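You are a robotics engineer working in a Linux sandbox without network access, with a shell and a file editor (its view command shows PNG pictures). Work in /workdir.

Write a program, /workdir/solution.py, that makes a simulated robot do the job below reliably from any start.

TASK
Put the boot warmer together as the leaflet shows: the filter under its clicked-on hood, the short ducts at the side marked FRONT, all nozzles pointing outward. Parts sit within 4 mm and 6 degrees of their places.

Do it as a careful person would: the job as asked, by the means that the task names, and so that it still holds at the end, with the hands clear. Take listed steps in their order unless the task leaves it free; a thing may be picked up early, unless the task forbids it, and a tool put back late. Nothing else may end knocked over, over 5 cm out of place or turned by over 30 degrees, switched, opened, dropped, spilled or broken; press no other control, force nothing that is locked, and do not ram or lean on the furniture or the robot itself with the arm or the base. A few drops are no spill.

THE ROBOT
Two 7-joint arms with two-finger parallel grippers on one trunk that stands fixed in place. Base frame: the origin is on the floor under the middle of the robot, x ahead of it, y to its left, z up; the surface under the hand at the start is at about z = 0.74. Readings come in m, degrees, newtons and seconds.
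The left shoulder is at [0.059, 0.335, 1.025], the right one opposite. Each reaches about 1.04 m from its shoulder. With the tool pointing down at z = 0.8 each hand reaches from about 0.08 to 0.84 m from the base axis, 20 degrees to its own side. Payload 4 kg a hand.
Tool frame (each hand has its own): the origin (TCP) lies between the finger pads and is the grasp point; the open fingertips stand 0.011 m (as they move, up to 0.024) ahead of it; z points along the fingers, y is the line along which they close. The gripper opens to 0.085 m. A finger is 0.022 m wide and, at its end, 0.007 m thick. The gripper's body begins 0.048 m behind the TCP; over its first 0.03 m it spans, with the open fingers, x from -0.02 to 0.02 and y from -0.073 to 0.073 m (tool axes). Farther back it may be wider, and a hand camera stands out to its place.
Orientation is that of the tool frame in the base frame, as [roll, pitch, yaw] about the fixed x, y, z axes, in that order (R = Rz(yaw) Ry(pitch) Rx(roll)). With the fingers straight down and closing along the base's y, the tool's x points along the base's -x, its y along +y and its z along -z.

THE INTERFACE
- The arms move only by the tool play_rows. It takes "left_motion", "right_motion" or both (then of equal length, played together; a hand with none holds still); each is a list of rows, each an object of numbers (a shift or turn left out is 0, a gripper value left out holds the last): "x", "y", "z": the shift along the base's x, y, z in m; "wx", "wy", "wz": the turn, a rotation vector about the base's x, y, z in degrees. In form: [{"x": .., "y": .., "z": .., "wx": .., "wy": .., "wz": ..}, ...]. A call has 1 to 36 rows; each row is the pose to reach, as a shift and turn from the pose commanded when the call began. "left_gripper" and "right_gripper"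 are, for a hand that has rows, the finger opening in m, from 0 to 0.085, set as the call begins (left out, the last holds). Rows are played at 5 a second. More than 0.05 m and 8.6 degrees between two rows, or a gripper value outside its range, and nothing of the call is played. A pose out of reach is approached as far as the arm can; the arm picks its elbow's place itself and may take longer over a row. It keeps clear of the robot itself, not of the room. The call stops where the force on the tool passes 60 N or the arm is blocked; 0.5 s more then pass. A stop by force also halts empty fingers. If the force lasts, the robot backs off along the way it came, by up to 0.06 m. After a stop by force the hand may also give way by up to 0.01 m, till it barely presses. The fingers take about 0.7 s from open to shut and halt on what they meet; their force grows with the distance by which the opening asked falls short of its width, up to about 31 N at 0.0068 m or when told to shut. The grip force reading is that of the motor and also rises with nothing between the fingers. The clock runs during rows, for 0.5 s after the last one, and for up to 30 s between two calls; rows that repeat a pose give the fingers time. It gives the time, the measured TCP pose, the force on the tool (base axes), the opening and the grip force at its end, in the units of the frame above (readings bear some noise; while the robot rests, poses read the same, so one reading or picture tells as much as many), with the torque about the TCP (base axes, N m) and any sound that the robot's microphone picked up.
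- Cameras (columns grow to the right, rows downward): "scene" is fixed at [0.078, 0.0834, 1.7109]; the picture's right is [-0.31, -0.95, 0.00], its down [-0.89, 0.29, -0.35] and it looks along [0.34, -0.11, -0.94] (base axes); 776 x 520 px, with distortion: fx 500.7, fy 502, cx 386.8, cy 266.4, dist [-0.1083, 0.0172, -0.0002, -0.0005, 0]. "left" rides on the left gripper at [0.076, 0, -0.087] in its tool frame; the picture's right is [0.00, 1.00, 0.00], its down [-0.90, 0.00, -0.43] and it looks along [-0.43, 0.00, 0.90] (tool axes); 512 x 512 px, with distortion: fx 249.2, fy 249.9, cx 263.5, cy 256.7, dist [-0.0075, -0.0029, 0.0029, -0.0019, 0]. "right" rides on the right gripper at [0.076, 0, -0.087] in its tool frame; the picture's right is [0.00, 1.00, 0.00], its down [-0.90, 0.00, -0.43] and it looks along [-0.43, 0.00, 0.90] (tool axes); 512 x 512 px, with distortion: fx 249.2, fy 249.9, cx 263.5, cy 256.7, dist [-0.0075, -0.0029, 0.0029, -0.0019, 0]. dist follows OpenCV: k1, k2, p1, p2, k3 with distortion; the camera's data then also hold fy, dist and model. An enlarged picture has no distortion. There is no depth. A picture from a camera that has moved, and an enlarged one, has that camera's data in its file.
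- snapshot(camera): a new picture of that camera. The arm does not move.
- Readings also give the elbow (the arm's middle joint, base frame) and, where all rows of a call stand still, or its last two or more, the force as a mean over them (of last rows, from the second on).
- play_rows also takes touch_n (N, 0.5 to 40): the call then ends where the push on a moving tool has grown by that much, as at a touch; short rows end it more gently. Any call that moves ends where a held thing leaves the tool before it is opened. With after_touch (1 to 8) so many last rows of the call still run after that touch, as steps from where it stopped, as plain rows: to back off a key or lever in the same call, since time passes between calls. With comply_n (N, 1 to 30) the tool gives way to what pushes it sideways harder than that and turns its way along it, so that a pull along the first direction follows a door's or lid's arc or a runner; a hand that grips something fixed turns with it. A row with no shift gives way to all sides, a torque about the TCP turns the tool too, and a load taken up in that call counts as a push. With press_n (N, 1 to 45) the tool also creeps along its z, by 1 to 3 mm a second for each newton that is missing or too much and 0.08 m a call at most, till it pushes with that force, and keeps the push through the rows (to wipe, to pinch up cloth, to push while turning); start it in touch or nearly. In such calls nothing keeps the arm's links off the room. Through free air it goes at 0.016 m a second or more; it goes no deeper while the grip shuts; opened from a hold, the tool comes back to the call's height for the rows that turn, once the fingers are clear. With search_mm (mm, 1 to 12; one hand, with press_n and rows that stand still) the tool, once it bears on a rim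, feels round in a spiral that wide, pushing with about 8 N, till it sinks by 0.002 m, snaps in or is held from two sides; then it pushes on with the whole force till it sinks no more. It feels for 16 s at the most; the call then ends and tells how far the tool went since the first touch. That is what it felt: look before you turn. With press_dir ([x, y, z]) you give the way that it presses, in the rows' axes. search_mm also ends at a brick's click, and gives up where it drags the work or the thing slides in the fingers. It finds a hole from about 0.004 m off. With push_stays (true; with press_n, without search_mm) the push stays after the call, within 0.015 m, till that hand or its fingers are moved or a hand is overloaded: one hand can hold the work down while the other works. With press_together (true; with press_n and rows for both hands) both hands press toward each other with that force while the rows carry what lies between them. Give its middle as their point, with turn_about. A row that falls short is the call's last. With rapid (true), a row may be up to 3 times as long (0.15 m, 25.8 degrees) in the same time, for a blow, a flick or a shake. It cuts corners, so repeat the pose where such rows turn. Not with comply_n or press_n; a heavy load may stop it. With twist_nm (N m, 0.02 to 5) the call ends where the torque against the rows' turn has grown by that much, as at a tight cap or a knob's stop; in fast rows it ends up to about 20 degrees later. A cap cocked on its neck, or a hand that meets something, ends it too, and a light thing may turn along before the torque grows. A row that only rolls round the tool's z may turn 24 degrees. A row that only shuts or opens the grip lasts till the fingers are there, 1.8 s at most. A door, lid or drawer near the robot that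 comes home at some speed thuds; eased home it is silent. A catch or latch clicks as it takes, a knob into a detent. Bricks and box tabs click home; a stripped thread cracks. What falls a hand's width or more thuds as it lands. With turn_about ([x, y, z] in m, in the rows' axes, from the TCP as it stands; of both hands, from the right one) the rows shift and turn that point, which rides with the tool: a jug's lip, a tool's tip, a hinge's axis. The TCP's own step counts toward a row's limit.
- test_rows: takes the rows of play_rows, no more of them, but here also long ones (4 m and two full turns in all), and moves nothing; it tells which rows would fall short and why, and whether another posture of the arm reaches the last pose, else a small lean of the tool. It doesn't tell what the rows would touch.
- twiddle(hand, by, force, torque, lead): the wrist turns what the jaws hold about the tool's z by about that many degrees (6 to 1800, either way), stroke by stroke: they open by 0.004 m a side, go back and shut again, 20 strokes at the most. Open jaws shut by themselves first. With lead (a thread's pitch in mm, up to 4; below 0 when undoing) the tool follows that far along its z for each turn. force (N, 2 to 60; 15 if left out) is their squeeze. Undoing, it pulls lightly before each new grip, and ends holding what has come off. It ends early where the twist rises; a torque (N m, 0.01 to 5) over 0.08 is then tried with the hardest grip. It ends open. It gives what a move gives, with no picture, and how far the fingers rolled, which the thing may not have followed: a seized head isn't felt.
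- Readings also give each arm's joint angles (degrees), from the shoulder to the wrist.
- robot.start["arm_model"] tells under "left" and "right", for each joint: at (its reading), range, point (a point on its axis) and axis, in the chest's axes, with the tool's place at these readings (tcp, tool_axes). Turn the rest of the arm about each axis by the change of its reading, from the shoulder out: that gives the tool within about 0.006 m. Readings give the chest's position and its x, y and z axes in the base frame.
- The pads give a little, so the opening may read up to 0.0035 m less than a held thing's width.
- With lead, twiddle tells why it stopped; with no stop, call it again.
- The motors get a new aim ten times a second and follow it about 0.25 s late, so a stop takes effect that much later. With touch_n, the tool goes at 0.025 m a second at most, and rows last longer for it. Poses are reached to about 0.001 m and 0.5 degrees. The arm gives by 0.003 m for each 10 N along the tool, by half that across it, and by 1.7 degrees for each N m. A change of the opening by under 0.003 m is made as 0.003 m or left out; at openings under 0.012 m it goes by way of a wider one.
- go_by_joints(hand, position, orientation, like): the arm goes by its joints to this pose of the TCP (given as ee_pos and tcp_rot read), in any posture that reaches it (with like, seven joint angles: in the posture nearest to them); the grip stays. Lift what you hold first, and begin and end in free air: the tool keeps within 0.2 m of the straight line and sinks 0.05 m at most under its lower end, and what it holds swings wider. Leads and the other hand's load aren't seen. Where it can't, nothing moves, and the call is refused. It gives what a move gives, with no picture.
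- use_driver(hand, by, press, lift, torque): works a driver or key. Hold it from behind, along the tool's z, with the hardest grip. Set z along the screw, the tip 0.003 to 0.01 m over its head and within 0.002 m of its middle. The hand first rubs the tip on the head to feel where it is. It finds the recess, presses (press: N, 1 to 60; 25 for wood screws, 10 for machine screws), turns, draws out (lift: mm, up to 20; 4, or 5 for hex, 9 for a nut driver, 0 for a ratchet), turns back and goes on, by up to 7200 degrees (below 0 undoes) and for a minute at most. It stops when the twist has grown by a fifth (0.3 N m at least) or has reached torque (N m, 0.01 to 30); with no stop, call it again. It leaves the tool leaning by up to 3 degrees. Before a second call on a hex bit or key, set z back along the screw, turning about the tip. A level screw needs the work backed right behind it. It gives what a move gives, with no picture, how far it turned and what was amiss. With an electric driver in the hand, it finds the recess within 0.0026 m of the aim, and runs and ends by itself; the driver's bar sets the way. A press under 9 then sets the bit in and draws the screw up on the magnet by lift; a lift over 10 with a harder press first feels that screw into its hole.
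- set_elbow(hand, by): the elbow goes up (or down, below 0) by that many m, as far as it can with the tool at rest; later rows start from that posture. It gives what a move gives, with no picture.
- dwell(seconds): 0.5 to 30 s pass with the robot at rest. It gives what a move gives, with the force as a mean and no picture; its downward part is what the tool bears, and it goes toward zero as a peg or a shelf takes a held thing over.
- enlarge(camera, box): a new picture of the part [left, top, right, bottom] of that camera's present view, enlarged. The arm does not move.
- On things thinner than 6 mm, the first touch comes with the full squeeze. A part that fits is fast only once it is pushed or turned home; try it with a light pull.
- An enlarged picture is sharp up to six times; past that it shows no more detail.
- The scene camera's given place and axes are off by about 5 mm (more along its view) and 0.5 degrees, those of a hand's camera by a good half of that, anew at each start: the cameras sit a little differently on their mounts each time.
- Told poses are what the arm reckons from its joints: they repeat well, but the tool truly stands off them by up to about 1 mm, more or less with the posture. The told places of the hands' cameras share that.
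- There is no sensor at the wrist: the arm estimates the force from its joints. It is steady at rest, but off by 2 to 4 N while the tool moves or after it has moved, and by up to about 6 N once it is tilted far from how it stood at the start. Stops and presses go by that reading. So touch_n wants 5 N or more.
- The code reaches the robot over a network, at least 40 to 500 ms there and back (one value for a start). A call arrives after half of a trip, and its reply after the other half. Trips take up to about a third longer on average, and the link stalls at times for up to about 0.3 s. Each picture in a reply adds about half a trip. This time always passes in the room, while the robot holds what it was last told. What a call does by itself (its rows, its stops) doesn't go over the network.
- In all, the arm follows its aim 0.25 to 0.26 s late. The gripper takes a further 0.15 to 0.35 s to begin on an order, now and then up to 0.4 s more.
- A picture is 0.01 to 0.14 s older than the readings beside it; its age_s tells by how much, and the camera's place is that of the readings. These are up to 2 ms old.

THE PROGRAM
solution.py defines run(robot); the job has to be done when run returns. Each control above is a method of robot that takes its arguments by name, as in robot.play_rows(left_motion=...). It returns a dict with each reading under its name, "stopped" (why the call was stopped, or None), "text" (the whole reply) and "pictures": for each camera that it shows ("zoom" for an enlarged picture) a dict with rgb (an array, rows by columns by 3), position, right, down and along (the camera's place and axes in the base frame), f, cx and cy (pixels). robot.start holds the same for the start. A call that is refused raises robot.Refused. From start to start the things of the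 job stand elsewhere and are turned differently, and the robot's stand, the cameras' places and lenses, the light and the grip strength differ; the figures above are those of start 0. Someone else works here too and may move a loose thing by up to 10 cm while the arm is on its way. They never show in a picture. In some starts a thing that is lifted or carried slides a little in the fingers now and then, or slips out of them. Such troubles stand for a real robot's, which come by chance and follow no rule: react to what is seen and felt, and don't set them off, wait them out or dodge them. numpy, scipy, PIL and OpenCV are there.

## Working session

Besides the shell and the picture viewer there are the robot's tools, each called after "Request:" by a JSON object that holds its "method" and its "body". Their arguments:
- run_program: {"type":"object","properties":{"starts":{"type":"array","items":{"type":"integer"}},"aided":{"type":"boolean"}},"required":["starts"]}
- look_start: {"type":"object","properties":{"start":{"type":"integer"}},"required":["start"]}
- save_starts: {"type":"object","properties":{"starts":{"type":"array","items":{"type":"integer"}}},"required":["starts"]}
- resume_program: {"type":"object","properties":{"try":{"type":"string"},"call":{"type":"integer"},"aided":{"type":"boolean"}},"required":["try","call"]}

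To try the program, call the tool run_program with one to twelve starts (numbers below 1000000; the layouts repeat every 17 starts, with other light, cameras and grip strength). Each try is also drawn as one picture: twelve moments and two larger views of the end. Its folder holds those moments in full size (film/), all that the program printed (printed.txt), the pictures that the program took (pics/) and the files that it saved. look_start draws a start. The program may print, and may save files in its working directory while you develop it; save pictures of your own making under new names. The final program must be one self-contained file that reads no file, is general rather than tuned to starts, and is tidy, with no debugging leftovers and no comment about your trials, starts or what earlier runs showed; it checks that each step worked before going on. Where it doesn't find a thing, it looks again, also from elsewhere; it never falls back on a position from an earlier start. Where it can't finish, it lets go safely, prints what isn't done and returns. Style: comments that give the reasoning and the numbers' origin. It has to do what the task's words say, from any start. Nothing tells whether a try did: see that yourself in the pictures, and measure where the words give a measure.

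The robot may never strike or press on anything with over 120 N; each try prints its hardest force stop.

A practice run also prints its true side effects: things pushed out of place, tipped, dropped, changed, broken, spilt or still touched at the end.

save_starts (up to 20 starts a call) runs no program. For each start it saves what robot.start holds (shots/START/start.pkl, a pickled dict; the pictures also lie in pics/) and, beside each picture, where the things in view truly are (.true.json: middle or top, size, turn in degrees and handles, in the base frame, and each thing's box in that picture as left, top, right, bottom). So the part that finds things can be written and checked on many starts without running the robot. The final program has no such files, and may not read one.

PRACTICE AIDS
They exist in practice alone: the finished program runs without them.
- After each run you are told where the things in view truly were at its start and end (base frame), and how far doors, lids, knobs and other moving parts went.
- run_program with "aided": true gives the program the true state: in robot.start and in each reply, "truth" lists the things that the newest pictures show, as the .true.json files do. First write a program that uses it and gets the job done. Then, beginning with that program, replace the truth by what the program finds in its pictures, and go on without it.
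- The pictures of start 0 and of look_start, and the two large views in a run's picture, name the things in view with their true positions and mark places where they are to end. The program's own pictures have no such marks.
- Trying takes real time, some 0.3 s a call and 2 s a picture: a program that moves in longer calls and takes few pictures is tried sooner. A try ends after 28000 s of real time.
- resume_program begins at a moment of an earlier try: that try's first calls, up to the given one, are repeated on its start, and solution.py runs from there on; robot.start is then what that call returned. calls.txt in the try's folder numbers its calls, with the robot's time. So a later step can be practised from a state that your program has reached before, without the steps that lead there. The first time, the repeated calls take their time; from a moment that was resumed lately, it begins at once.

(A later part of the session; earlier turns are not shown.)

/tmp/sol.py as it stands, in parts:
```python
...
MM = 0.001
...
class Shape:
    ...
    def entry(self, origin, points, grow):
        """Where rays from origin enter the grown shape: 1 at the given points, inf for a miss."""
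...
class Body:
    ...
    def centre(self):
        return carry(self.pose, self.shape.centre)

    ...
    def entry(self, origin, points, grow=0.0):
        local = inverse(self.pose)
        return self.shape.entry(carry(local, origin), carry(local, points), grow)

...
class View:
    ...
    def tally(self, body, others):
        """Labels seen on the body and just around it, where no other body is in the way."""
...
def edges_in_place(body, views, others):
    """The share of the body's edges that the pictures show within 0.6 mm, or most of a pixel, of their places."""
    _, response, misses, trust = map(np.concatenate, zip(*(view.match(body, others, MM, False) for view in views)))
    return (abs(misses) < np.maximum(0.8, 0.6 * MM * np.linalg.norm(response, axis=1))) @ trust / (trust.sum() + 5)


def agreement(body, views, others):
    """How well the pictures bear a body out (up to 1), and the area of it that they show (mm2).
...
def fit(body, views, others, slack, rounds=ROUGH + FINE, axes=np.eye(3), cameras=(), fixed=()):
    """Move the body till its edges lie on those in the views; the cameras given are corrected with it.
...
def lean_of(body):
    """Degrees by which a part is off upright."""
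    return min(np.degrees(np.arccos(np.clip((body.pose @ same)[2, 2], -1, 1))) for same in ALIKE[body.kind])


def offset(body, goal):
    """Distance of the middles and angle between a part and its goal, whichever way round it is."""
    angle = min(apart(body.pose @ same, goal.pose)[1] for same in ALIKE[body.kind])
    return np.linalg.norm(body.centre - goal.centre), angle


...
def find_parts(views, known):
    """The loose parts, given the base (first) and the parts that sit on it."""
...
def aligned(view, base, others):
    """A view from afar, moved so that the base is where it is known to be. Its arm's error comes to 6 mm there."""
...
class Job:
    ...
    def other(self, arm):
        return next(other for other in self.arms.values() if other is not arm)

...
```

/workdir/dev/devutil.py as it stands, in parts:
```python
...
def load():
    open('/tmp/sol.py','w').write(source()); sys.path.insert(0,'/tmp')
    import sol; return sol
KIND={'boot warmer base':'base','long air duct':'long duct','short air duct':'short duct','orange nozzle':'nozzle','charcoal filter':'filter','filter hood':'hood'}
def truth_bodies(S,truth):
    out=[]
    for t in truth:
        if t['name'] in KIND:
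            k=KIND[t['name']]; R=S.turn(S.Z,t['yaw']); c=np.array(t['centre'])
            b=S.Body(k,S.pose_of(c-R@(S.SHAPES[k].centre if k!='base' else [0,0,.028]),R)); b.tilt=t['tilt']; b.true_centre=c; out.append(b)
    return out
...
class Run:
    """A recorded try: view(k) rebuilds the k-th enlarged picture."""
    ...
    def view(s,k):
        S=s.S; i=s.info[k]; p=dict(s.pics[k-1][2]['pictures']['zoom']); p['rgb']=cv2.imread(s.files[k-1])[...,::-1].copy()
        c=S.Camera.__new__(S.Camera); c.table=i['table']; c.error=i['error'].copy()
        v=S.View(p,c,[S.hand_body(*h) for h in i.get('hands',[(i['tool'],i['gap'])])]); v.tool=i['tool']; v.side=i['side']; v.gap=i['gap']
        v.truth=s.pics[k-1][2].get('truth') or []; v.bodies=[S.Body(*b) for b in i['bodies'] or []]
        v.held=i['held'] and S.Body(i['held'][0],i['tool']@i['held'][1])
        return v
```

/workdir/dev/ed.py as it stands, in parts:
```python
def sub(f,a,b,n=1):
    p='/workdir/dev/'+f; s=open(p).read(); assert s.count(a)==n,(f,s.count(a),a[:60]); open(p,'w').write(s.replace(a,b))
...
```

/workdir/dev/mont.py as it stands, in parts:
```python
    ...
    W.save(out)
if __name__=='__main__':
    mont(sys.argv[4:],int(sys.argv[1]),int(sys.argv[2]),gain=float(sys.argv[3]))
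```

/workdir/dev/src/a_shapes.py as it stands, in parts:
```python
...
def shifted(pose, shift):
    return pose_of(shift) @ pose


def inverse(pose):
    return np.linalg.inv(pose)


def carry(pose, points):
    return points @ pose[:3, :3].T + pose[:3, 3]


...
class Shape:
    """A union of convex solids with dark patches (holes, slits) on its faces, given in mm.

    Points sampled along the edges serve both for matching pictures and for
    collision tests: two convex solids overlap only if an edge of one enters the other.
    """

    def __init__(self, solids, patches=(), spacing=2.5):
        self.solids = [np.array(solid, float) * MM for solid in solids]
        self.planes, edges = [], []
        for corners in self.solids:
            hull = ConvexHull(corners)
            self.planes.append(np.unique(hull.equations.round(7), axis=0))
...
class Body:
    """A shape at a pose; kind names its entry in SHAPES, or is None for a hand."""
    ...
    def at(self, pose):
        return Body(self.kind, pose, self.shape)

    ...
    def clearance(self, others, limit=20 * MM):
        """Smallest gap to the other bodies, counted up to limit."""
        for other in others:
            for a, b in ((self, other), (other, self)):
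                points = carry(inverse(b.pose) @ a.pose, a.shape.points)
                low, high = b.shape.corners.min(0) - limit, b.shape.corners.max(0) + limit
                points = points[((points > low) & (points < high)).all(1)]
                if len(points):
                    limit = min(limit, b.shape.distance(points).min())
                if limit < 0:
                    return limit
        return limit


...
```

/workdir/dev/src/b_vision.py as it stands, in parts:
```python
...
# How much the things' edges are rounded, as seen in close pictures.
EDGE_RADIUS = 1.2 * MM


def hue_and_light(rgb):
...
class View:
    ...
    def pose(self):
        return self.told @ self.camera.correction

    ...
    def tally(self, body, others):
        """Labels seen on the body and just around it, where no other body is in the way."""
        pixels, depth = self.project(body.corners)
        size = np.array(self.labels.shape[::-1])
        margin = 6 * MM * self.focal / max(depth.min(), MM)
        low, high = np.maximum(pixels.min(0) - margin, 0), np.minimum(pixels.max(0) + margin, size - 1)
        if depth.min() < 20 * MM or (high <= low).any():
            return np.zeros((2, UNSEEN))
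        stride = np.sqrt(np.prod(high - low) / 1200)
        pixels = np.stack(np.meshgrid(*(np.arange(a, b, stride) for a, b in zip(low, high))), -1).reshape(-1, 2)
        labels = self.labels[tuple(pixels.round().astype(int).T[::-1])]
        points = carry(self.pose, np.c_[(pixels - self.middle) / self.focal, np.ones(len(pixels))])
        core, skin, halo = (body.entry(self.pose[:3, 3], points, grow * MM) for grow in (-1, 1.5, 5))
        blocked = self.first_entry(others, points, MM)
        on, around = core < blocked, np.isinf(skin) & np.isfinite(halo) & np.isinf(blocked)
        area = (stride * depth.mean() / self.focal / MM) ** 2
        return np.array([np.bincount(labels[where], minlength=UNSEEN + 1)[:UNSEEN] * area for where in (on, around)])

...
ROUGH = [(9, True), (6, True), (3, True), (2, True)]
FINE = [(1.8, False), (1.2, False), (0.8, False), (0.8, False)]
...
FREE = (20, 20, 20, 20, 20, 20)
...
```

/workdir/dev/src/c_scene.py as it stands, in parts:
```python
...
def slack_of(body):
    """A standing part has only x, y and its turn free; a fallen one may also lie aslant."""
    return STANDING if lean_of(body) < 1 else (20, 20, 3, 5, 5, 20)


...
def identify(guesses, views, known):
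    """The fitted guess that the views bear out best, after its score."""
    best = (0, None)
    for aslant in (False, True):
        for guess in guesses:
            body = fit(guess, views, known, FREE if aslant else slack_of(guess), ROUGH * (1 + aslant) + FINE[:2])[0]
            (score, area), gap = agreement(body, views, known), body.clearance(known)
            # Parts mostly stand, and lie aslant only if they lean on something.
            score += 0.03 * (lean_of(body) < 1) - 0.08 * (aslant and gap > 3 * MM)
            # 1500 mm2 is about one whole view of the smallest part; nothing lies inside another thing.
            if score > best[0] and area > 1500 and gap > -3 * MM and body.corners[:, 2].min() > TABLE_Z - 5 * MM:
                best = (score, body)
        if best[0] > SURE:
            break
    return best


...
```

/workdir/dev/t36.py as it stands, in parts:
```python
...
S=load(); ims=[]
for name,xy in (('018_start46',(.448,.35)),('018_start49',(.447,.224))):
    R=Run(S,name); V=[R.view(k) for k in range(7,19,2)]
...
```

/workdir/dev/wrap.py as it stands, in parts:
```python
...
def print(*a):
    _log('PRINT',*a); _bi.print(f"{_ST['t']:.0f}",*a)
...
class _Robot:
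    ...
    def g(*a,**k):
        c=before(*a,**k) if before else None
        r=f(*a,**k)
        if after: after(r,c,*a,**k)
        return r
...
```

View /tmp/m.png

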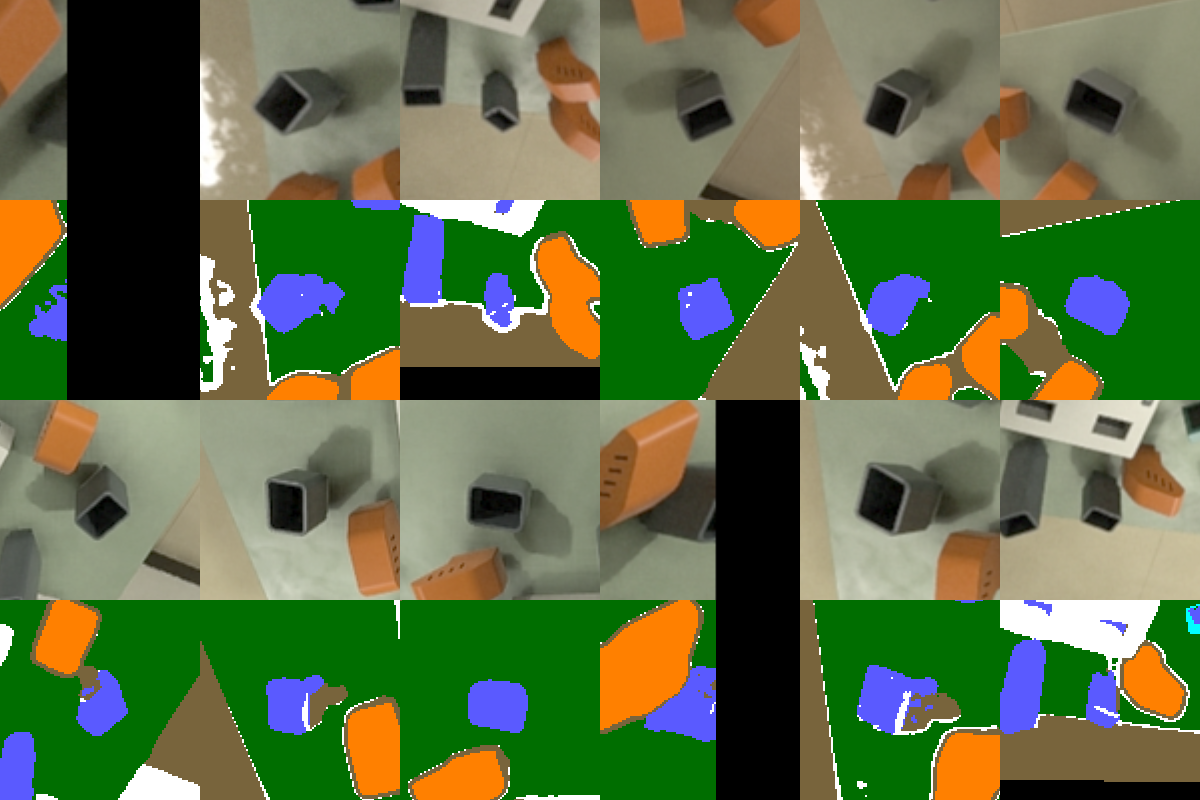

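```bash
cd /workdir/dev && cat > t37.py <<'EOF'
from devutil import *
S=load()
def first_views(name):
    R=Run(S,name); V=[R.view(k) for k in range(7,19,2)]; E={R.info[k]['side']:R.info[k]['error'] for k in (19,20)}
    for v in V: v.camera.error=E[v.side].copy()
    return R,V
if __name__=='__main__':
  for name,xy in (('018_start46',(.448,.35)),('018_start49',(.447,.224))):
    R,V=first_views(name)
    B=truth_bodies(S,R.start['truth']); b=min(B,key=lambda b:np.linalg.norm(b.centre[:2]-xy)); O=[o for o in B if o is not b]
    b=S.fit(b,V,O,S.STANDING,S.FINE)[0]
    print(name,np.round(S.agreement(b,V,O),2),[round(S.edges_in_place(b,[v],O),2) for v in V],sum(v.tally(b,O) for v in V).round().tolist())
    idf=S.identify
    def f(g,v,k):
        r=idf(g,v,k)
        if g and np.linalg.norm(g[0].centre[:2]-xy)<.04: print('  guesses',[(x.kind[:2],int(S.lean_of(x)),int(S.offset(x,b)[1]) if x.kind==b.kind else '') for x in g],'->',round(r[0],2),r[1] and (r[1].kind,S.lean_of(r[1]),np.round(S.offset(r[1],b),4)))
        return r
    S.identify=f
    base=S.fit(B[0],V,[],S.STANDING,S.FINE)[0]
    print(len(S.find_parts(V,[base]))); S.identify=idf
EOF
OMP_NUM_THREADS=1 python3 t37.py; grep -A12 "PLAN place 2" ../runs/018_start46/log.txt | grep "PLAN\|held" | cut -c1-170;  grep "held" ../runs/018_start43/log.txt | awk '$0!~/n 3 /' | cut -c1-170
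```

```text
018_start46 [6.400000e-01 1.437533e+04] [np.float64(0.4), np.float64(0.54), np.float64(0.46), np.float64(0.42), np.float64(0.49), np.float64(0.57)] [[0.0, 2159.0, 924.0, 11292.0, 0.0, 0.0], [1018.0, 4538.0, 149.0, 22.0, 0.0, 0.0]]
  guesses [('sh', 0, 5), ('ho', 89, ''), ('ho', 89, ''), ('sh', 0, 39), ('ho', 89, ''), ('ho', 89, ''), ('sh', 180, 179), ('ho', 89, ''), ('sh', 0, 50), ('ho', 89, ''), ('ho', 89, ''), ('sh', 0, 84)] -> 0.57 ('short duct', np.float64(0.002285367383661388), array([1.10000e-03, 1.41996e+01]))
  guesses [('sh', 0, 5), ('sh', 0, 39), ('sh', 180, 179), ('sh', 0, 50), ('sh', 0, 84), ('sh', 180, 179)] -> 0.57 ('short duct', np.float64(0.002285367383661388), array([1.10000e-03, 1.41996e+01]))
9
018_start49 [6.80000e-01 1.57401e+04] [np.float64(0.66), np.float64(0.66), np.float64(0.63), np.float64(0.45), np.float64(0.58), np.float64(0.59)] [[1778.0, 1590.0, 681.0, 11670.0, 0.0, 20.0], [694.0, 4745.0, 76.0, 32.0, 0.0, 0.0]]
  guesses [('sh', 0, 6), ('sh', 0, 68), ('sh', 0, 51), ('sh', 180, 179), ('sh', 180, 179), ('sh', 180, 179)] -> 0.53 ('short duct', np.float64(0.002853739785825033), array([4.00000e-03, 1.63765e+01]))
  guesses [('sh', 0, 6), ('sh', 0, 68), ('sh', 0, 51), ('sh', 180, 179), ('sh', 180, 179), ('sh', 180, 179)] -> 0.53 ('short duct', np.float64(0.002853739785825033), array([4.00000e-03, 1.63765e+01]))
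9
[ 858.2 c311 p88] PLAN place 2 long duct direct left w 32.6 tilt 0 0 from [552.0, 256.0, 800.0] lean 0 to [604.0, 156.0, 840.0] lean 0 real 882
[ 903.9 c334 p93]   held [0.2, 1.4, 29.0] turn [0.4, -0.1, 0.2] n 24 0.91 [0.56, 0.58] vs truth [2.8, 7.6, -9.4] yaw -0.4 lean 0.5/4
[ 909.9 c340 p96]   held [-2.9, -0.4, -5.8] turn [0.6, -2.4, 0.3] n 24 0.91 [0.74, 0.61] vs truth [2.0, 3.8, -4.0] yaw -0.2 lean 2.5/4
[ 295.4 c130 p39]   held [-0.2, -0.1, 0.0] turn [0.2, -0.1, -0.0] n 7 0.76 [0.89, 0.78] vs truth [0.6, 0.4, -0.1] yaw 0.3 lean 0.4/0
[ 364.1 c159 p46]   held [0.4, -0.0, 0.2] turn [-0.3, 0.5, -0.1] n 7 0.77 [0.88, 0.76] vs truth [-0.4, 0.7, 0.0] yaw 0.1 lean 0.9/1
[ 519.8 c224 p60]   held [0.9, -0.6, 4.6] turn [-0.0, -4.4, 0.1] n 21 0.89 [0.72, 0.74] vs truth [0.3, 1.2, 1.3] yaw 0.4 lean 4.3/4
[ 526.8 c229 p63]   held [1.2, 0.1, -0.5] turn [-0.2, 0.1, 0.0] n 7 0.91 [0.89, 0.62] vs truth [0.9, -0.3, 0.7] yaw 0.0 lean 0.3/0
[ 668.0 c289 p76]   held [-1.6, -0.3, 0.6] turn [0.0, -0.0, -0.1] n 7 0.79 [0.91, 0.61] vs truth [0.9, 0.5, -1.1] yaw -0.5 lean 0.3/0
[ 870.3 c378 p97]   held [-4.2, -0.2, 29.9] turn [-0.1, 1.1, 0.2] n 7 0.87 [0.34, 0.38] vs truth [-0.5, 0.4, -1.6] yaw -0.1 lean 1.2/1
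[ 878.5 c384 p100]   held [0.0, -0.3, -0.0] turn [0.0, 0.5, -0.0] n 7 0.87 [0.91, 0.58] vs truth [-1.0, 0.8, -1.0] yaw -0.5 lean 0.5/1
```

```bash
cd /workdir/dev && python3 - <<'EOF'
from ed import *
sub('src/c_scene.py','''    for aslant in (False, True):
        for guess in guesses:
            body = fit(guess, views, known, FREE if aslant else slack_of(guess), ROUGH * (1 + aslant) + FINE[:2])[0]
''','''    # A glossy side that mirrors the table or a nozzle misleads the rough fit, so edges alone are tried too.
    for aslant, rounds in ((False, ROUGH), (False, [(5, False), (3, False)]), (True, ROUGH * 2)):
        for guess in guesses:
            body = fit(guess, views, known, FREE if aslant else slack_of(guess), rounds + FINE[:2])[0]
''')
sub('src/b_vision.py','''        core, skin, halo = (body.entry(self.pose[:3, 3], points, grow * MM) for grow in (-1, 1.5, 5))
''','''        # Colours run into each other over a pixel or two at an outline.
        blur = max(MM, BLUR * depth.mean() / self.focal)
        core, skin, halo = (body.entry(self.pose[:3, 3], points, grow) for grow in (-blur, 1.5 * MM, 5 * MM))
''')
sub('src/b_vision.py','EDGE_RADIUS = 1.2 * MM\n','EDGE_RADIUS = 1.2 * MM\nBLUR = 1.5\n')
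EOF
cat > t38.py <<'EOF'
# survey scores of true parts and of chance likenesses (forced by wanting extra parts)
from t37 import *
from multiprocessing import Pool
cv2.setNumThreads(1)
idf=S.identify
def one(a):
    name,blur=a; S.BLUR=blur
    R,V=first_views(name); B=truth_bodies(S,R.start['truth']); res=[]
    def f(g,v,k):
        r=idf(g,v,k)
        if r[1]:
            t=[b for b in B if b.kind==r[1].kind and S.offset(b,r[1])[0]<.015]
            res.append((bool(t),round(float(r[0]),2),t and round(S.offset(t[0],r[1])[1])))
        return r
    S.identify=f; P=S.PLACES; S.PLACES=P+[P[1],P[4]]
    base=S.fit(B[0],V,[],S.STANDING,S.FINE)[0]
    n=len(S.find_parts(V,[base])); S.PLACES=P
    return f"{name[4:]} {blur} n {n} true {sorted(r[1] for r in res if r[0])[:4]} maxangle {max(r[2] for r in res if r[0])} false {sorted({r[1] for r in res if not r[0]})[::-1][:3]}"
with Pool(2) as p:
    for o in p.imap(one,[(os.path.basename(d),b) for d in sorted(glob.glob('/workdir/runs/'+sys.argv[1])) for b in eval(sys.argv[2])]): print(o,flush=True)
EOF
OMP_NUM_THREADS=1 timeout 570 python3 t38.py '018_*' '[0,1.5]'
```

```text
start43 0 n 10 true [0.79, 0.82, 0.85, 0.85] maxangle 1 false [0.53, 0.46, 0.44]
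start43 1.5 n 10 true [0.81, 0.84, 0.86, 0.87] maxangle 1 false [0.52, 0.46, 0.44]
start44 0 n 10 true [0.73, 0.73, 0.79, 0.81] maxangle 1 false [0.52, 0.5, 0.49]
start44 1.5 n 10 true [0.76, 0.77, 0.81, 0.83] maxangle 1 false [0.59, 0.57, 0.52]
start45 0 n 10 true [0.73, 0.75, 0.77, 0.79] maxangle 5 false [0.51, 0.48, 0.47]
start45 1.5 n 10 true [0.75, 0.76, 0.78, 0.81] maxangle 5 false [0.53, 0.5, 0.48]
start46 0 n 10 true [0.67, 0.67, 0.74, 0.75] maxangle 3 false [0.48, 0.46, 0.41]
start46 1.5 n 10 true [0.72, 0.75, 0.79, 0.79] maxangle 3 false [0.53, 0.5, 0.48]
start47 0 n 10 true [0.66, 0.78, 0.78, 0.83] maxangle 1 false [0.54, 0.51, 0.5]
start47 1.5 n 10 true [0.69, 0.8, 0.82, 0.86] maxangle 1 false [0.58, 0.55, 0.54]
start48 0 n 10 true [0.8, 0.81, 0.81, 0.83] maxangle 4 false [0.55, 0.49, 0.46]
start48 1.5 n 10 true [0.82, 0.82, 0.84, 0.85] maxangle 4 false [0.55, 0.49, 0.47]
start49 0 n 10 true [0.71, 0.81, 0.81, 0.82] maxangle 3 false [0.46, 0.43, 0.42]
start49 1.5 n 10 true [0.75, 0.84, 0.84, 0.84] maxangle 3 false [0.53, 0.52, 0.46]
start51 0 n 11 true [0.73, 0.75, 0.76, 0.76] maxangle 85 false [0.44, 0.43, 0.41]
start51 1.5 n 10 true [0.75, 0.77, 0.78, 0.79] maxangle 1 false [0.49, 0.46, 0.44]
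start55 0 n 10 true [0.72, 0.74, 0.83, 0.85] maxangle 1 false [0.51, 0.5, 0.49]
start55 1.5 n 10 true [0.75, 0.77, 0.86, 0.87] maxangle 1 false [0.57, 0.51, 0.5]
start57 0 n 11 true [0.73, 0.77, 0.83, 0.85] maxangle 1 false [0.6, 0.53, 0.5]
start57 1.5 n 11 true [0.76, 0.8, 0.84, 0.86] maxangle 1 false [0.64, 0.58, 0.57]
```

```bash
cd /workdir/dev && python3 - <<'EOF'
from ed import *
sub('src/b_vision.py','''        # Colours run into each other over a pixel or two at an outline.
        blur = max(MM, BLUR * depth.mean() / self.focal)
        core, skin, halo = (body.entry(self.pose[:3, 3], points, grow) for grow in (-blur, 1.5 * MM, 5 * MM))
''','''        core, skin, halo = (body.entry(self.pose[:3, 3], points, grow * MM) for grow in (-1, 1.5, 5))
''')
sub('src/b_vision.py','BLUR = 1.5\n','')
sub('src/a_shapes.py','points = carry(inverse(b.pose) @ a.pose, a.shape.points)','points = carry(inverse(b.pose) @ a.pose, np.vstack([a.shape.points, a.shape.centre]))')
sub('src/a_shapes.py','''    Points sampled along the edges serve both for matching pictures and for
    collision tests: two convex solids overlap only if an edge of one enters the other.''','''    Points sampled along the edges serve both for matching pictures and for collision
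    tests: two convex solids overlap only if an edge or the middle of one is in the other.''')
EOF
cat > mklooks.py <<'EOF'
# cache the held looks of runs, with the side view aligned
from devutil import *
from multiprocessing import Pool
S=load(); cv2.setNumThreads(1)
def one(name):
    R=Run(S,name); out=[]
    for k in sorted(R.info):
        i=R.info[k]; j=R.info.get(k-1)
        if j and j['held'] and not i['held'] and i['loads'] and R.pics[k-2][1]['box']!=[0,0,512,512]:
            own=R.view(k-1); side=R.view(k); b=own.held; O=[S.Body(*x) for x in i['bodies']]
            side=S.aligned(side,O[0],O[1:]+[b])
            T=[t for t in own.truth+side.truth if KIND.get(t['name'])==b.kind]
            if not T: continue
            t=min(T,key=lambda t:np.linalg.norm(b.centre-t['centre']))
            out.append((name,k,side.told,t))
    return out
names=[os.path.basename(d) for g in sys.argv[1:] for d in sorted(glob.glob('/workdir/runs/'+g))]
with Pool(2) as p: out=sum(p.map(one,names),[])
pickle.dump(out,open('looks.pkl','wb')); print(len(out))
EOF
OMP_NUM_THREADS=1 python3 mklooks.py '018_*'
cat > looks.py <<'EOF'
from devutil import *
import functools
from multiprocessing import Pool
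S=load(); cv2.setNumThreads(1); MM=1e-3
LOOKS=pickle.load(open('looks.pkl','rb'))
@functools.cache
def run_of(name): return Run(S,name)
def get(L):
    name,k,told,t=L; R=run_of(name); own=R.view(k-1); side=R.view(k); side.told=told
    return own.held,own,side,[S.Body(*x) for x in R.info[k]['bodies']],t
def pmap(f,a):
    with Pool(2) as p: return p.map(f,a,chunksize=2)
EOF
cat > t39.py <<'EOF'
from looks import *
import collections
def one(L):
    b,own,side,O,t=get(L)
    if np.linalg.norm(b.centre-t['centre'])>.0025: return None
    rng=np.random.default_rng(0); out=[]
    for v in (own,side):
        f=S.fit(b,[v],O,(1.5,1.5,.05 if v is own else 3,.5,.5,.5),[(2.5,False)]+S.FINE)[0]
        W=[f.at(S.shifted(f.pose,v.pose[:3,:2]@(rng.choice([-1,1],2)*rng.uniform(.005,.009,2)))) for _ in range(4)]
        g=v.rgb.mean(2); gr=np.median(abs(g-cv2.GaussianBlur(g,(0,0),1.5)))
        out.append(((L[0][4:],v.side[0]),[gr,S.edges_in_place(f,[v],O),np.mean([S.edges_in_place(w,[v],O) for w in W])],v is own))
    return out
D=collections.defaultdict(list)
for o in pmap(one,LOOKS):
    for key,x,own in o or []: D[key+(own,)].append(x)
print('  '.join(f"{k[0][5:]}{k[1]} {np.mean(v,0).round(2).tolist()}" for k,v in sorted(D.items(),key=lambda kv:np.mean(kv[1],0)[0]) if k[2]))
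print('  '.join(f"{k[0][5:]}{k[1]} {np.mean(v,0).round(2).tolist()}" for k,v in sorted(D.items(),key=lambda kv:np.mean(kv[1],0)[0]) if not k[2]))
EOF
OMP_NUM_THREADS=1 python3 t39.py
```

```text
115
57r [0.5, 0.86, 0.1]  43l [0.52, 0.88, 0.16]  55l [0.52, 0.84, 0.14]  45r [0.55, 0.79, 0.15]  46l [0.58, 0.87, 0.13]  47l [0.6, 0.79, 0.11]  49l [0.64, 0.88, 0.17]  48r [0.67, 0.78, 0.2]  44r [0.71, 0.84, 0.22]  44l [0.75, 0.82, 0.19]  57l [0.77, 0.85, 0.23]  49r [0.88, 0.84, 0.25]  48l [0.93, 0.85, 0.32]  46r [0.94, 0.76, 0.35]  45l [0.97, 0.83, 0.23]  51r [0.98, 0.84, 0.37]  43r [1.1, 0.86, 0.37]  47r [1.18, 0.85, 0.34]  51l [1.47, 0.87, 0.46]  55r [1.59, 0.79, 0.5]
57r [0.61, 0.81, 0.07]  46l [0.62, 0.65, 0.13]  43l [0.64, 0.75, 0.1]  55l [0.66, 0.76, 0.1]  45r [0.7, 0.79, 0.08]  47l [0.76, 0.8, 0.11]  48r [0.78, 0.72, 0.13]  44r [0.78, 0.72, 0.1]  49l [0.87, 0.74, 0.1]  44l [0.92, 0.76, 0.1]  57l [0.99, 0.71, 0.09]  49r [1.01, 0.75, 0.12]  48l [1.02, 0.82, 0.14]  46r [1.05, 0.72, 0.13]  51r [1.08, 0.7, 0.16]  45l [1.12, 0.77, 0.15]  43r [1.29, 0.77, 0.17]  47r [1.4, 0.78, 0.16]  51l [1.78, 0.78, 0.23]  55r [1.81, 0.76, 0.18]
```

```bash
cd /workdir/dev && ls src && wc -l src/*.py && cat src/b_vision.py
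```

```text
a_shapes.py
b_vision.py
c_scene.py
d_arm.py
e_plan.py
f_job.py
  258 src/a_shapes.py
  253 src/b_vision.py
  440 src/c_scene.py
  259 src/d_arm.py
  194 src/e_plan.py
  382 src/f_job.py
 1786 total
# ---------------------------------------------------------------- pictures

OTHER, TABLE, WHITE, GREY, TEAL, ORANGE, UNSEEN = range(7)
COLOUR = {"base": WHITE, "filter": TEAL, "nozzle": ORANGE, "long duct": GREY, "short duct": GREY, "hood": GREY}
# How much the things' edges are rounded, as seen in close pictures.
EDGE_RADIUS = 1.2 * MM


def hue_and_light(rgb):
    """log(red / green), log(blue / green) and the log of the brightness."""
    log = np.log(cv2.GaussianBlur(rgb.astype(np.float32), (0, 0), 1.0) + 4)
    return np.dstack([log[..., 0] - log[..., 1], log[..., 2] - log[..., 1], log.mean(2)])


def told_pose(picture):
    left, _, right = np.linalg.svd(np.column_stack([picture[axis] for axis in ("right", "down", "along")]))
    return pose_of(picture["position"], left @ right)


class Camera:
    """What is learnt about one hand camera: the table's colour in it and the error of its mount."""

    def __init__(self, picture):
        # The green table is the least red large area in the half that the fingers leave free.
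        pixels = hue_and_light(picture["rgb"][:256]).reshape(-1, 3)
        pixels = pixels[pixels[:, 2] > np.percentile(pixels[:, 2], 90) - 1.2]
        self.table = np.median(pixels[pixels[:, 0] < np.percentile(pixels[:, 0], 8) + 0.03], axis=0)
        self.error = np.zeros(6)

    @property
    def correction(self):
        return pose_of(self.error[:3], Rotation.from_rotvec(self.error[3:]).as_matrix())


class View:
    """An undistorted picture with a colour class for each pixel; the robot's hands are UNSEEN."""

    def __init__(self, picture, camera, hands):
        self.camera, self.told = camera, told_pose(picture)
        self.focal, self.middle = picture["f"], np.array([picture["cx"], picture["cy"]])
        self.rgb = picture["rgb"].astype(np.float32)
        red, blue, light = (hue_and_light(self.rgb) - camera.table).transpose(2, 0, 1)
        # Taken relative to the table's, these don't depend on the light or the colour cast. The limits lie
        # midway between the materials' measured values; shade makes the table less blue, and glare more.
        self.labels = np.select([red > 0.4, (red < -0.11) & (light > -1.8),
                                 (blue > 0.16 + 0.15 * light) & ((red < 0.075) | (light < -0.9)),
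                                 red < 0.062, blue > red - 0.09],
                                [ORANGE, TEAL, GREY, TABLE, WHITE], OTHER).astype(np.uint8)
        for hand in hands:
            self.labels[self.silhouette(hand, 1.5 * MM)] = UNSEEN

    @property
    def pose(self):
        return self.told @ self.camera.correction

    def project(self, points):
        local = carry(inverse(self.pose), points)
        depth = local[..., 2:]
        return self.middle + self.focal * local[..., :2] / np.maximum(depth, MM), depth[..., 0]

    def silhouette(self, body, margin):
        """The pixels that the body covers when grown by margin."""
        mask, nearest = np.zeros(self.rgb.shape[:2], np.uint8), 20 * MM
        for solid in body.shape.solids:
            points = carry(body.pose, solid + margin * np.sign(solid - solid.mean(0)))
            depth = self.project(points)[1] - nearest
            if depth.max() > 0:
                # What reaches behind the camera is cut off just beyond its housing.
                front, back = np.nonzero((depth[:, None] > 0) & (depth <= 0))
                share = (depth[front] / (depth[front] - depth[back]))[:, None]
                points = np.vstack([points[depth > 0], points[front] + share * (points[back] - points[front])])
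                cv2.fillConvexPoly(mask, cv2.convexHull(self.project(points)[0].round().astype(np.int32)), 1)
        return mask > 0

    def onto_plane(self, image, grid, height, outside=0):
        """An image of this view as it falls on the grid's cells at that height."""
        lens = np.array([[self.focal, 0, self.middle[0]], [0, self.focal, self.middle[1]], [0, 0, 1]])
        cells = np.array([[0, grid.step, grid.origin[0]], [grid.step, 0, grid.origin[1]], [0, 0, height], [0, 0, 1]])
        return cv2.warpPerspective(image, lens @ inverse(self.pose)[:3] @ cells, grid.size[::-1],
                                   flags=cv2.WARP_INVERSE_MAP | cv2.INTER_NEAREST, borderValue=outside)

    def first_entry(self, bodies, points, grow):
        """Where the rays to the points first enter any of the bodies (1 at the points)."""
        origin, first = self.pose[:3, 3], np.full(len(points), np.inf)
        rays = unit(points - origin)
        for body in bodies:
            near = np.linalg.norm(np.cross(rays, body.centre - origin), axis=1) < body.shape.radius + 2 * grow
            if near.any():
                first[near] = np.minimum(first[near], body.entry(origin, points[near], grow))
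        return first

    def tally(self, body, others):
        """Labels seen on the body and just around it, where no other body is in the way."""
        pixels, depth = self.project(body.corners)
        size = np.array(self.labels.shape[::-1])
        margin = 6 * MM * self.focal / max(depth.min(), MM)
        low, high = np.maximum(pixels.min(0) - margin, 0), np.minimum(pixels.max(0) + margin, size - 1)
        if depth.min() < 20 * MM or (high <= low).any():
            return np.zeros((2, UNSEEN))
        stride = np.sqrt(np.prod(high - low) / 1200)
        pixels = np.stack(np.meshgrid(*(np.arange(a, b, stride) for a, b in zip(low, high))), -1).reshape(-1, 2)
        labels = self.labels[tuple(pixels.round().astype(int).T[::-1])]
        points = carry(self.pose, np.c_[(pixels - self.middle) / self.focal, np.ones(len(pixels))])
        core, skin, halo = (body.entry(self.pose[:3, 3], points, grow * MM) for grow in (-1, 1.5, 5))
        blocked = self.first_entry(others, points, MM)
        on, around = core < blocked, np.isinf(skin) & np.isfinite(halo) & np.isinf(blocked)
        area = (stride * depth.mean() / self.focal / MM) ** 2
        return np.array([np.bincount(labels[where], minlength=UNSEEN + 1)[:UNSEEN] * area for where in (on, around)])

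    def match(self, body, others, span, by_colour):
        """Find the body's edges within span of where they should be.

        By colour, only the outline is sought, as the end of the body's colour class: rough,
        but hard to mislead. Else all edges are, as the steepest change in the picture.
        Returns the edge points, how their pixels answer to a shift (px/m), the misses (px, else nan) and weights.
        """
        shape, axes, origin = body.shape, body.pose[:3, :3], self.pose[:3, 3]
        points, dark = carry(body.pose, shape.points), shape.dark_side @ axes.T
        first, second = (normals @ axes.T for normals in shape.normals)
        sight = unit(origin - points)
        facing = np.array([(sight * first).sum(1), (sight * second).sum(1)])
        outline = facing.prod(0) < 0
        crease = (facing.min(0) > 0.15) & (((first * second).sum(1) < 0.5) | dark.any(1))
        across = unit(np.cross(shape.tangents @ axes.T, sight))
        across *= np.where((across * np.where(dark.any(1)[:, None], dark, first + second)).sum(1) < 0, -1, 1)[:, None]
        # The real edges are rounded, so an outline lies a little inside the model's sharp corner.
        inset = EDGE_RADIUS * outline * ((across * (first + second)).sum(1) / (1 + (first * second).sum(1)) - 1)
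        pixels, depth = self.project(points - inset[:, None] * across)
        framed = (depth > 20 * MM) & ((pixels > 3) & (pixels < np.array(self.labels.shape[::-1]) - 4)).all(1)
        keep = np.flatnonzero(framed & (outline if by_colour else outline | crease))
        if by_colour:
            keep = keep[np.isinf(body.entry(origin, points[keep] + 0.6 * MM * across[keep]))]
        else:
            keep = keep[body.entry(origin, points[keep], -0.2 * MM) > 1]
        keep = keep[self.first_entry(others, points[keep], 0.5 * MM) > 1 - MM / depth[keep]]
        if not len(keep):
            return np.zeros((0, 3)), np.zeros((0, 3)), np.zeros(0), np.zeros(0)
        points, pixels, depth, across = points[keep], pixels[keep], depth[keep], across[keep]
        # "across" is normal to the plane through the camera and the edge, so also to the edge's image.
        planar = across @ self.pose[:3, :2]
        normals = unit(planar)
        response = across * (self.focal / depth / np.linalg.norm(planar, axis=1))[:, None]
        reach = max(span * self.focal / np.median(depth), 2)
        step = max(reach / 12, 0.5)
        offsets = np.arange(-np.ceil(reach / step) - 4, np.ceil(reach / step) + 5) * step
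        line = (pixels[:, None] + offsets[:, None] * normals[:, None]).astype(np.float32)
        labels = cv2.remap(self.labels, line, None, cv2.INTER_NEAREST, borderValue=UNSEEN)
        if by_colour:
            evidence = (labels == COLOUR[body.kind]).astype(float)
            strength = -ndimage.gaussian_filter1d(evidence, 2, axis=1, order=1) / 0.15
        else:
            sideways = (1.5 * normals[:, None, ::-1] * [1, -1]).astype(np.float32)
            rgb = sum(cv2.remap(self.rgb, line + k * sideways, None, cv2.INTER_LINEAR) for k in (-1, 0, 1)) / 3
            slope = ndimage.gaussian_filter1d(rgb, 1.5, axis=1, order=1)
            strength = np.where(dark[keep].any(1)[:, None], -slope.sum(2) / 1.7, np.linalg.norm(slope, axis=2))
            # An edge counts from a slope of 1 % of the brightness a sample; grain gives less.
            strength /= 0.01 * (rgb.mean((1, 2))[:, None] + 30)
        strength[ndimage.maximum_filter1d(labels == UNSEEN, 7, axis=1)] = np.nan
        best = 4 + np.argmax(np.nan_to_num(strength * np.exp(-0.5 * (offsets / reach) ** 2))[:, 4:-4], axis=1)
        before, peak, after = (strength[np.arange(len(best)), best + k] for k in (-1, 0, 1))
        found = (peak > 1) & (peak >= before) & (peak > after)
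        misses = offsets[best] + 0.5 * step * (before - after) / np.where(found, before - 2 * peak + after, 1)
        judged = ~np.isnan(strength[:, len(offsets) // 2])
        # A rounded edge between two faces of one colour shows only as a band of shading or a highlight.
        trust = np.where(outline | dark.any(1), 1, 0.2)[keep]
        return points[judged], response[judged], np.where(found, misses, np.nan)[judged], trust[judged]


def edges_in_place(body, views, others):
    """The share of the body's edges that the pictures show within 0.6 mm, or most of a pixel, of their places."""
    _, response, misses, trust = map(np.concatenate, zip(*(view.match(body, others, MM, False) for view in views)))
    return (abs(misses) < np.maximum(0.8, 0.6 * MM * np.linalg.norm(response, axis=1))) @ trust / (trust.sum() + 5)


def agreement(body, views, others):
    """How well the pictures bear a body out (up to 1), and the area of it that they show (mm2).

    Half is for its colour filling the outline and ending there, half for its edges being in place.
    """
    on, around = sum(view.tally(body, others) for view in views)
    colour = COLOUR[body.kind]
    # Dark panels, slits and holes belong to any part, as long as its own colour shows too.
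    own = on[colour] + (min(on[GREY], 2 * on[colour]) if colour != GREY else 0)
    # A narrow strip of surroundings says little, so 500 mm2 of neutral ground are counted in.
    filling = own / (on.sum() + 1) - around[colour] / (around.sum() + 500)
    return (filling + edges_in_place(body, views, others)) / 2, on.sum()


# Search spans in mm: first for the outline by colour, then for all edges.
ROUGH = [(9, True), (6, True), (3, True), (2, True)]
FINE = [(1.8, False), (1.2, False), (0.8, False), (0.8, False)]
# How far a fit may go from its first guess: x, y, z (mm) and turns about them (degrees).
STANDING = (20, 20, 0.05, 0.05, 0.05, 20)
FREE = (20, 20, 20, 20, 20, 20)
# The data sheet gives the hand cameras' places as off by about 3 mm (more along the view) and 0.3 degrees.
MOUNT_SLACK = (2.5, 2.5, 5, 0.3, 0.3, 0.3)
IN_SI = np.repeat([MM, np.pi / 180], 3)


def fit(body, views, others, slack, rounds=ROUGH + FINE, axes=np.eye(3), cameras=(), fixed=()):
    """Move the body till its edges lie on those in the views; the cameras given are corrected with it.

    fixed are pairs of a view and a body of known pose, already lined up with it, that bear on the cameras alone.
    Returns the moved body and the median distance (mm) from its edges to those found.
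    """
    spread = np.concatenate([slack * IN_SI] + [MOUNT_SLACK * IN_SI] * len(cameras))
    state = np.concatenate([np.zeros(6)] + [camera.error for camera in cameras])
    start, centre, residue = body.pose, body.centre, np.inf
    for span, by_colour in rounds:
        matches = []
        for view, target in [(view, body) for view in views] + list(fixed):
            reach = span if target is body else min(span, 1.5)
            points, response, miss, trust = view.match(target, others, reach * MM, by_colour)
            row = np.zeros((len(miss), len(state)))
            row[:, :6] = np.c_[response @ axes, np.cross(points - body.centre, response) @ axes] * (target is body)
            if view.camera in cameras:
                first, eye = 6 + 6 * cameras.index(view.camera), view.pose
                row[:, first:first + 6] = -np.c_[response @ eye[:3, :3],
                                                 np.cross(points - eye[:3, 3], response) @ eye[:3, :3]]
            scale = np.linalg.norm(response, axis=1) * MM
            matches.append([column[~np.isnan(miss)] for column in (row, miss, scale, trust)])
        rows, misses, scales, trust = map(np.concatenate, zip(*matches))
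        if len(misses) < 12:
            return body, np.inf
        # Neighbouring samples share their errors, so each counts as good to 1.5 px only.
        change, weights = np.zeros(len(state)), trust / 1.5 ** 2
        for _ in range(5):
            change = np.linalg.solve(rows.T * weights @ rows + np.diag(spread ** -2),
                                     rows.T * weights @ misses - state / spread ** 2)
            left = misses - rows @ change
            weights = trust / 1.5 ** 2 / (1 + (left / np.maximum(0.4 * span * scales, 4 if by_colour else 1)) ** 2) ** 2
        state, residue = state + change, np.median(abs(left) / scales)
        spin = Rotation.from_rotvec(axes @ state[3:6]).as_matrix()
        body = body.at(pose_of(centre + axes @ state[:3] - spin @ centre, spin) @ start)
        for camera, error in zip(cameras, state[6:].reshape(-1, 6)):
            camera.error = error
    return body, residue


def line_up_camera(view, pads):
    """Shift a camera to where its own finger pads' edges lie best on those in its picture.

    The pads have many parallel edges a few millimetres apart, which trap a fit, so every shift is tried.
    """
    points, response = view.match(pads, [], MM, False)[:2]
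    axes = view.pose[:3, :3]
    slopes = np.stack(np.gradient(cv2.GaussianBlur(np.log(view.rgb + 30), (0, 0), 1.5), axis=(1, 0)), -1)
    shifts = np.mgrid[-8:8.1:0.5, -8:8.1:0.5, -4:5].reshape(3, -1).T * MM
    pixels = view.project(points - (shifts @ axes.T)[:, None])[0].round().astype(int).clip(0, len(slopes) - 1)
    steepness = np.einsum("spck,pk->spc", slopes[pixels[..., 1], pixels[..., 0]], unit(response @ axes[:, :2]))
    # The root keeps one strong edge from outweighing many faint ones.
    scores = np.sqrt(np.linalg.norm(steepness, axis=-1)).mean(1)
    view.camera.error = view.camera.error + [*shifts[scores.argmax()], 0, 0, 0]
```

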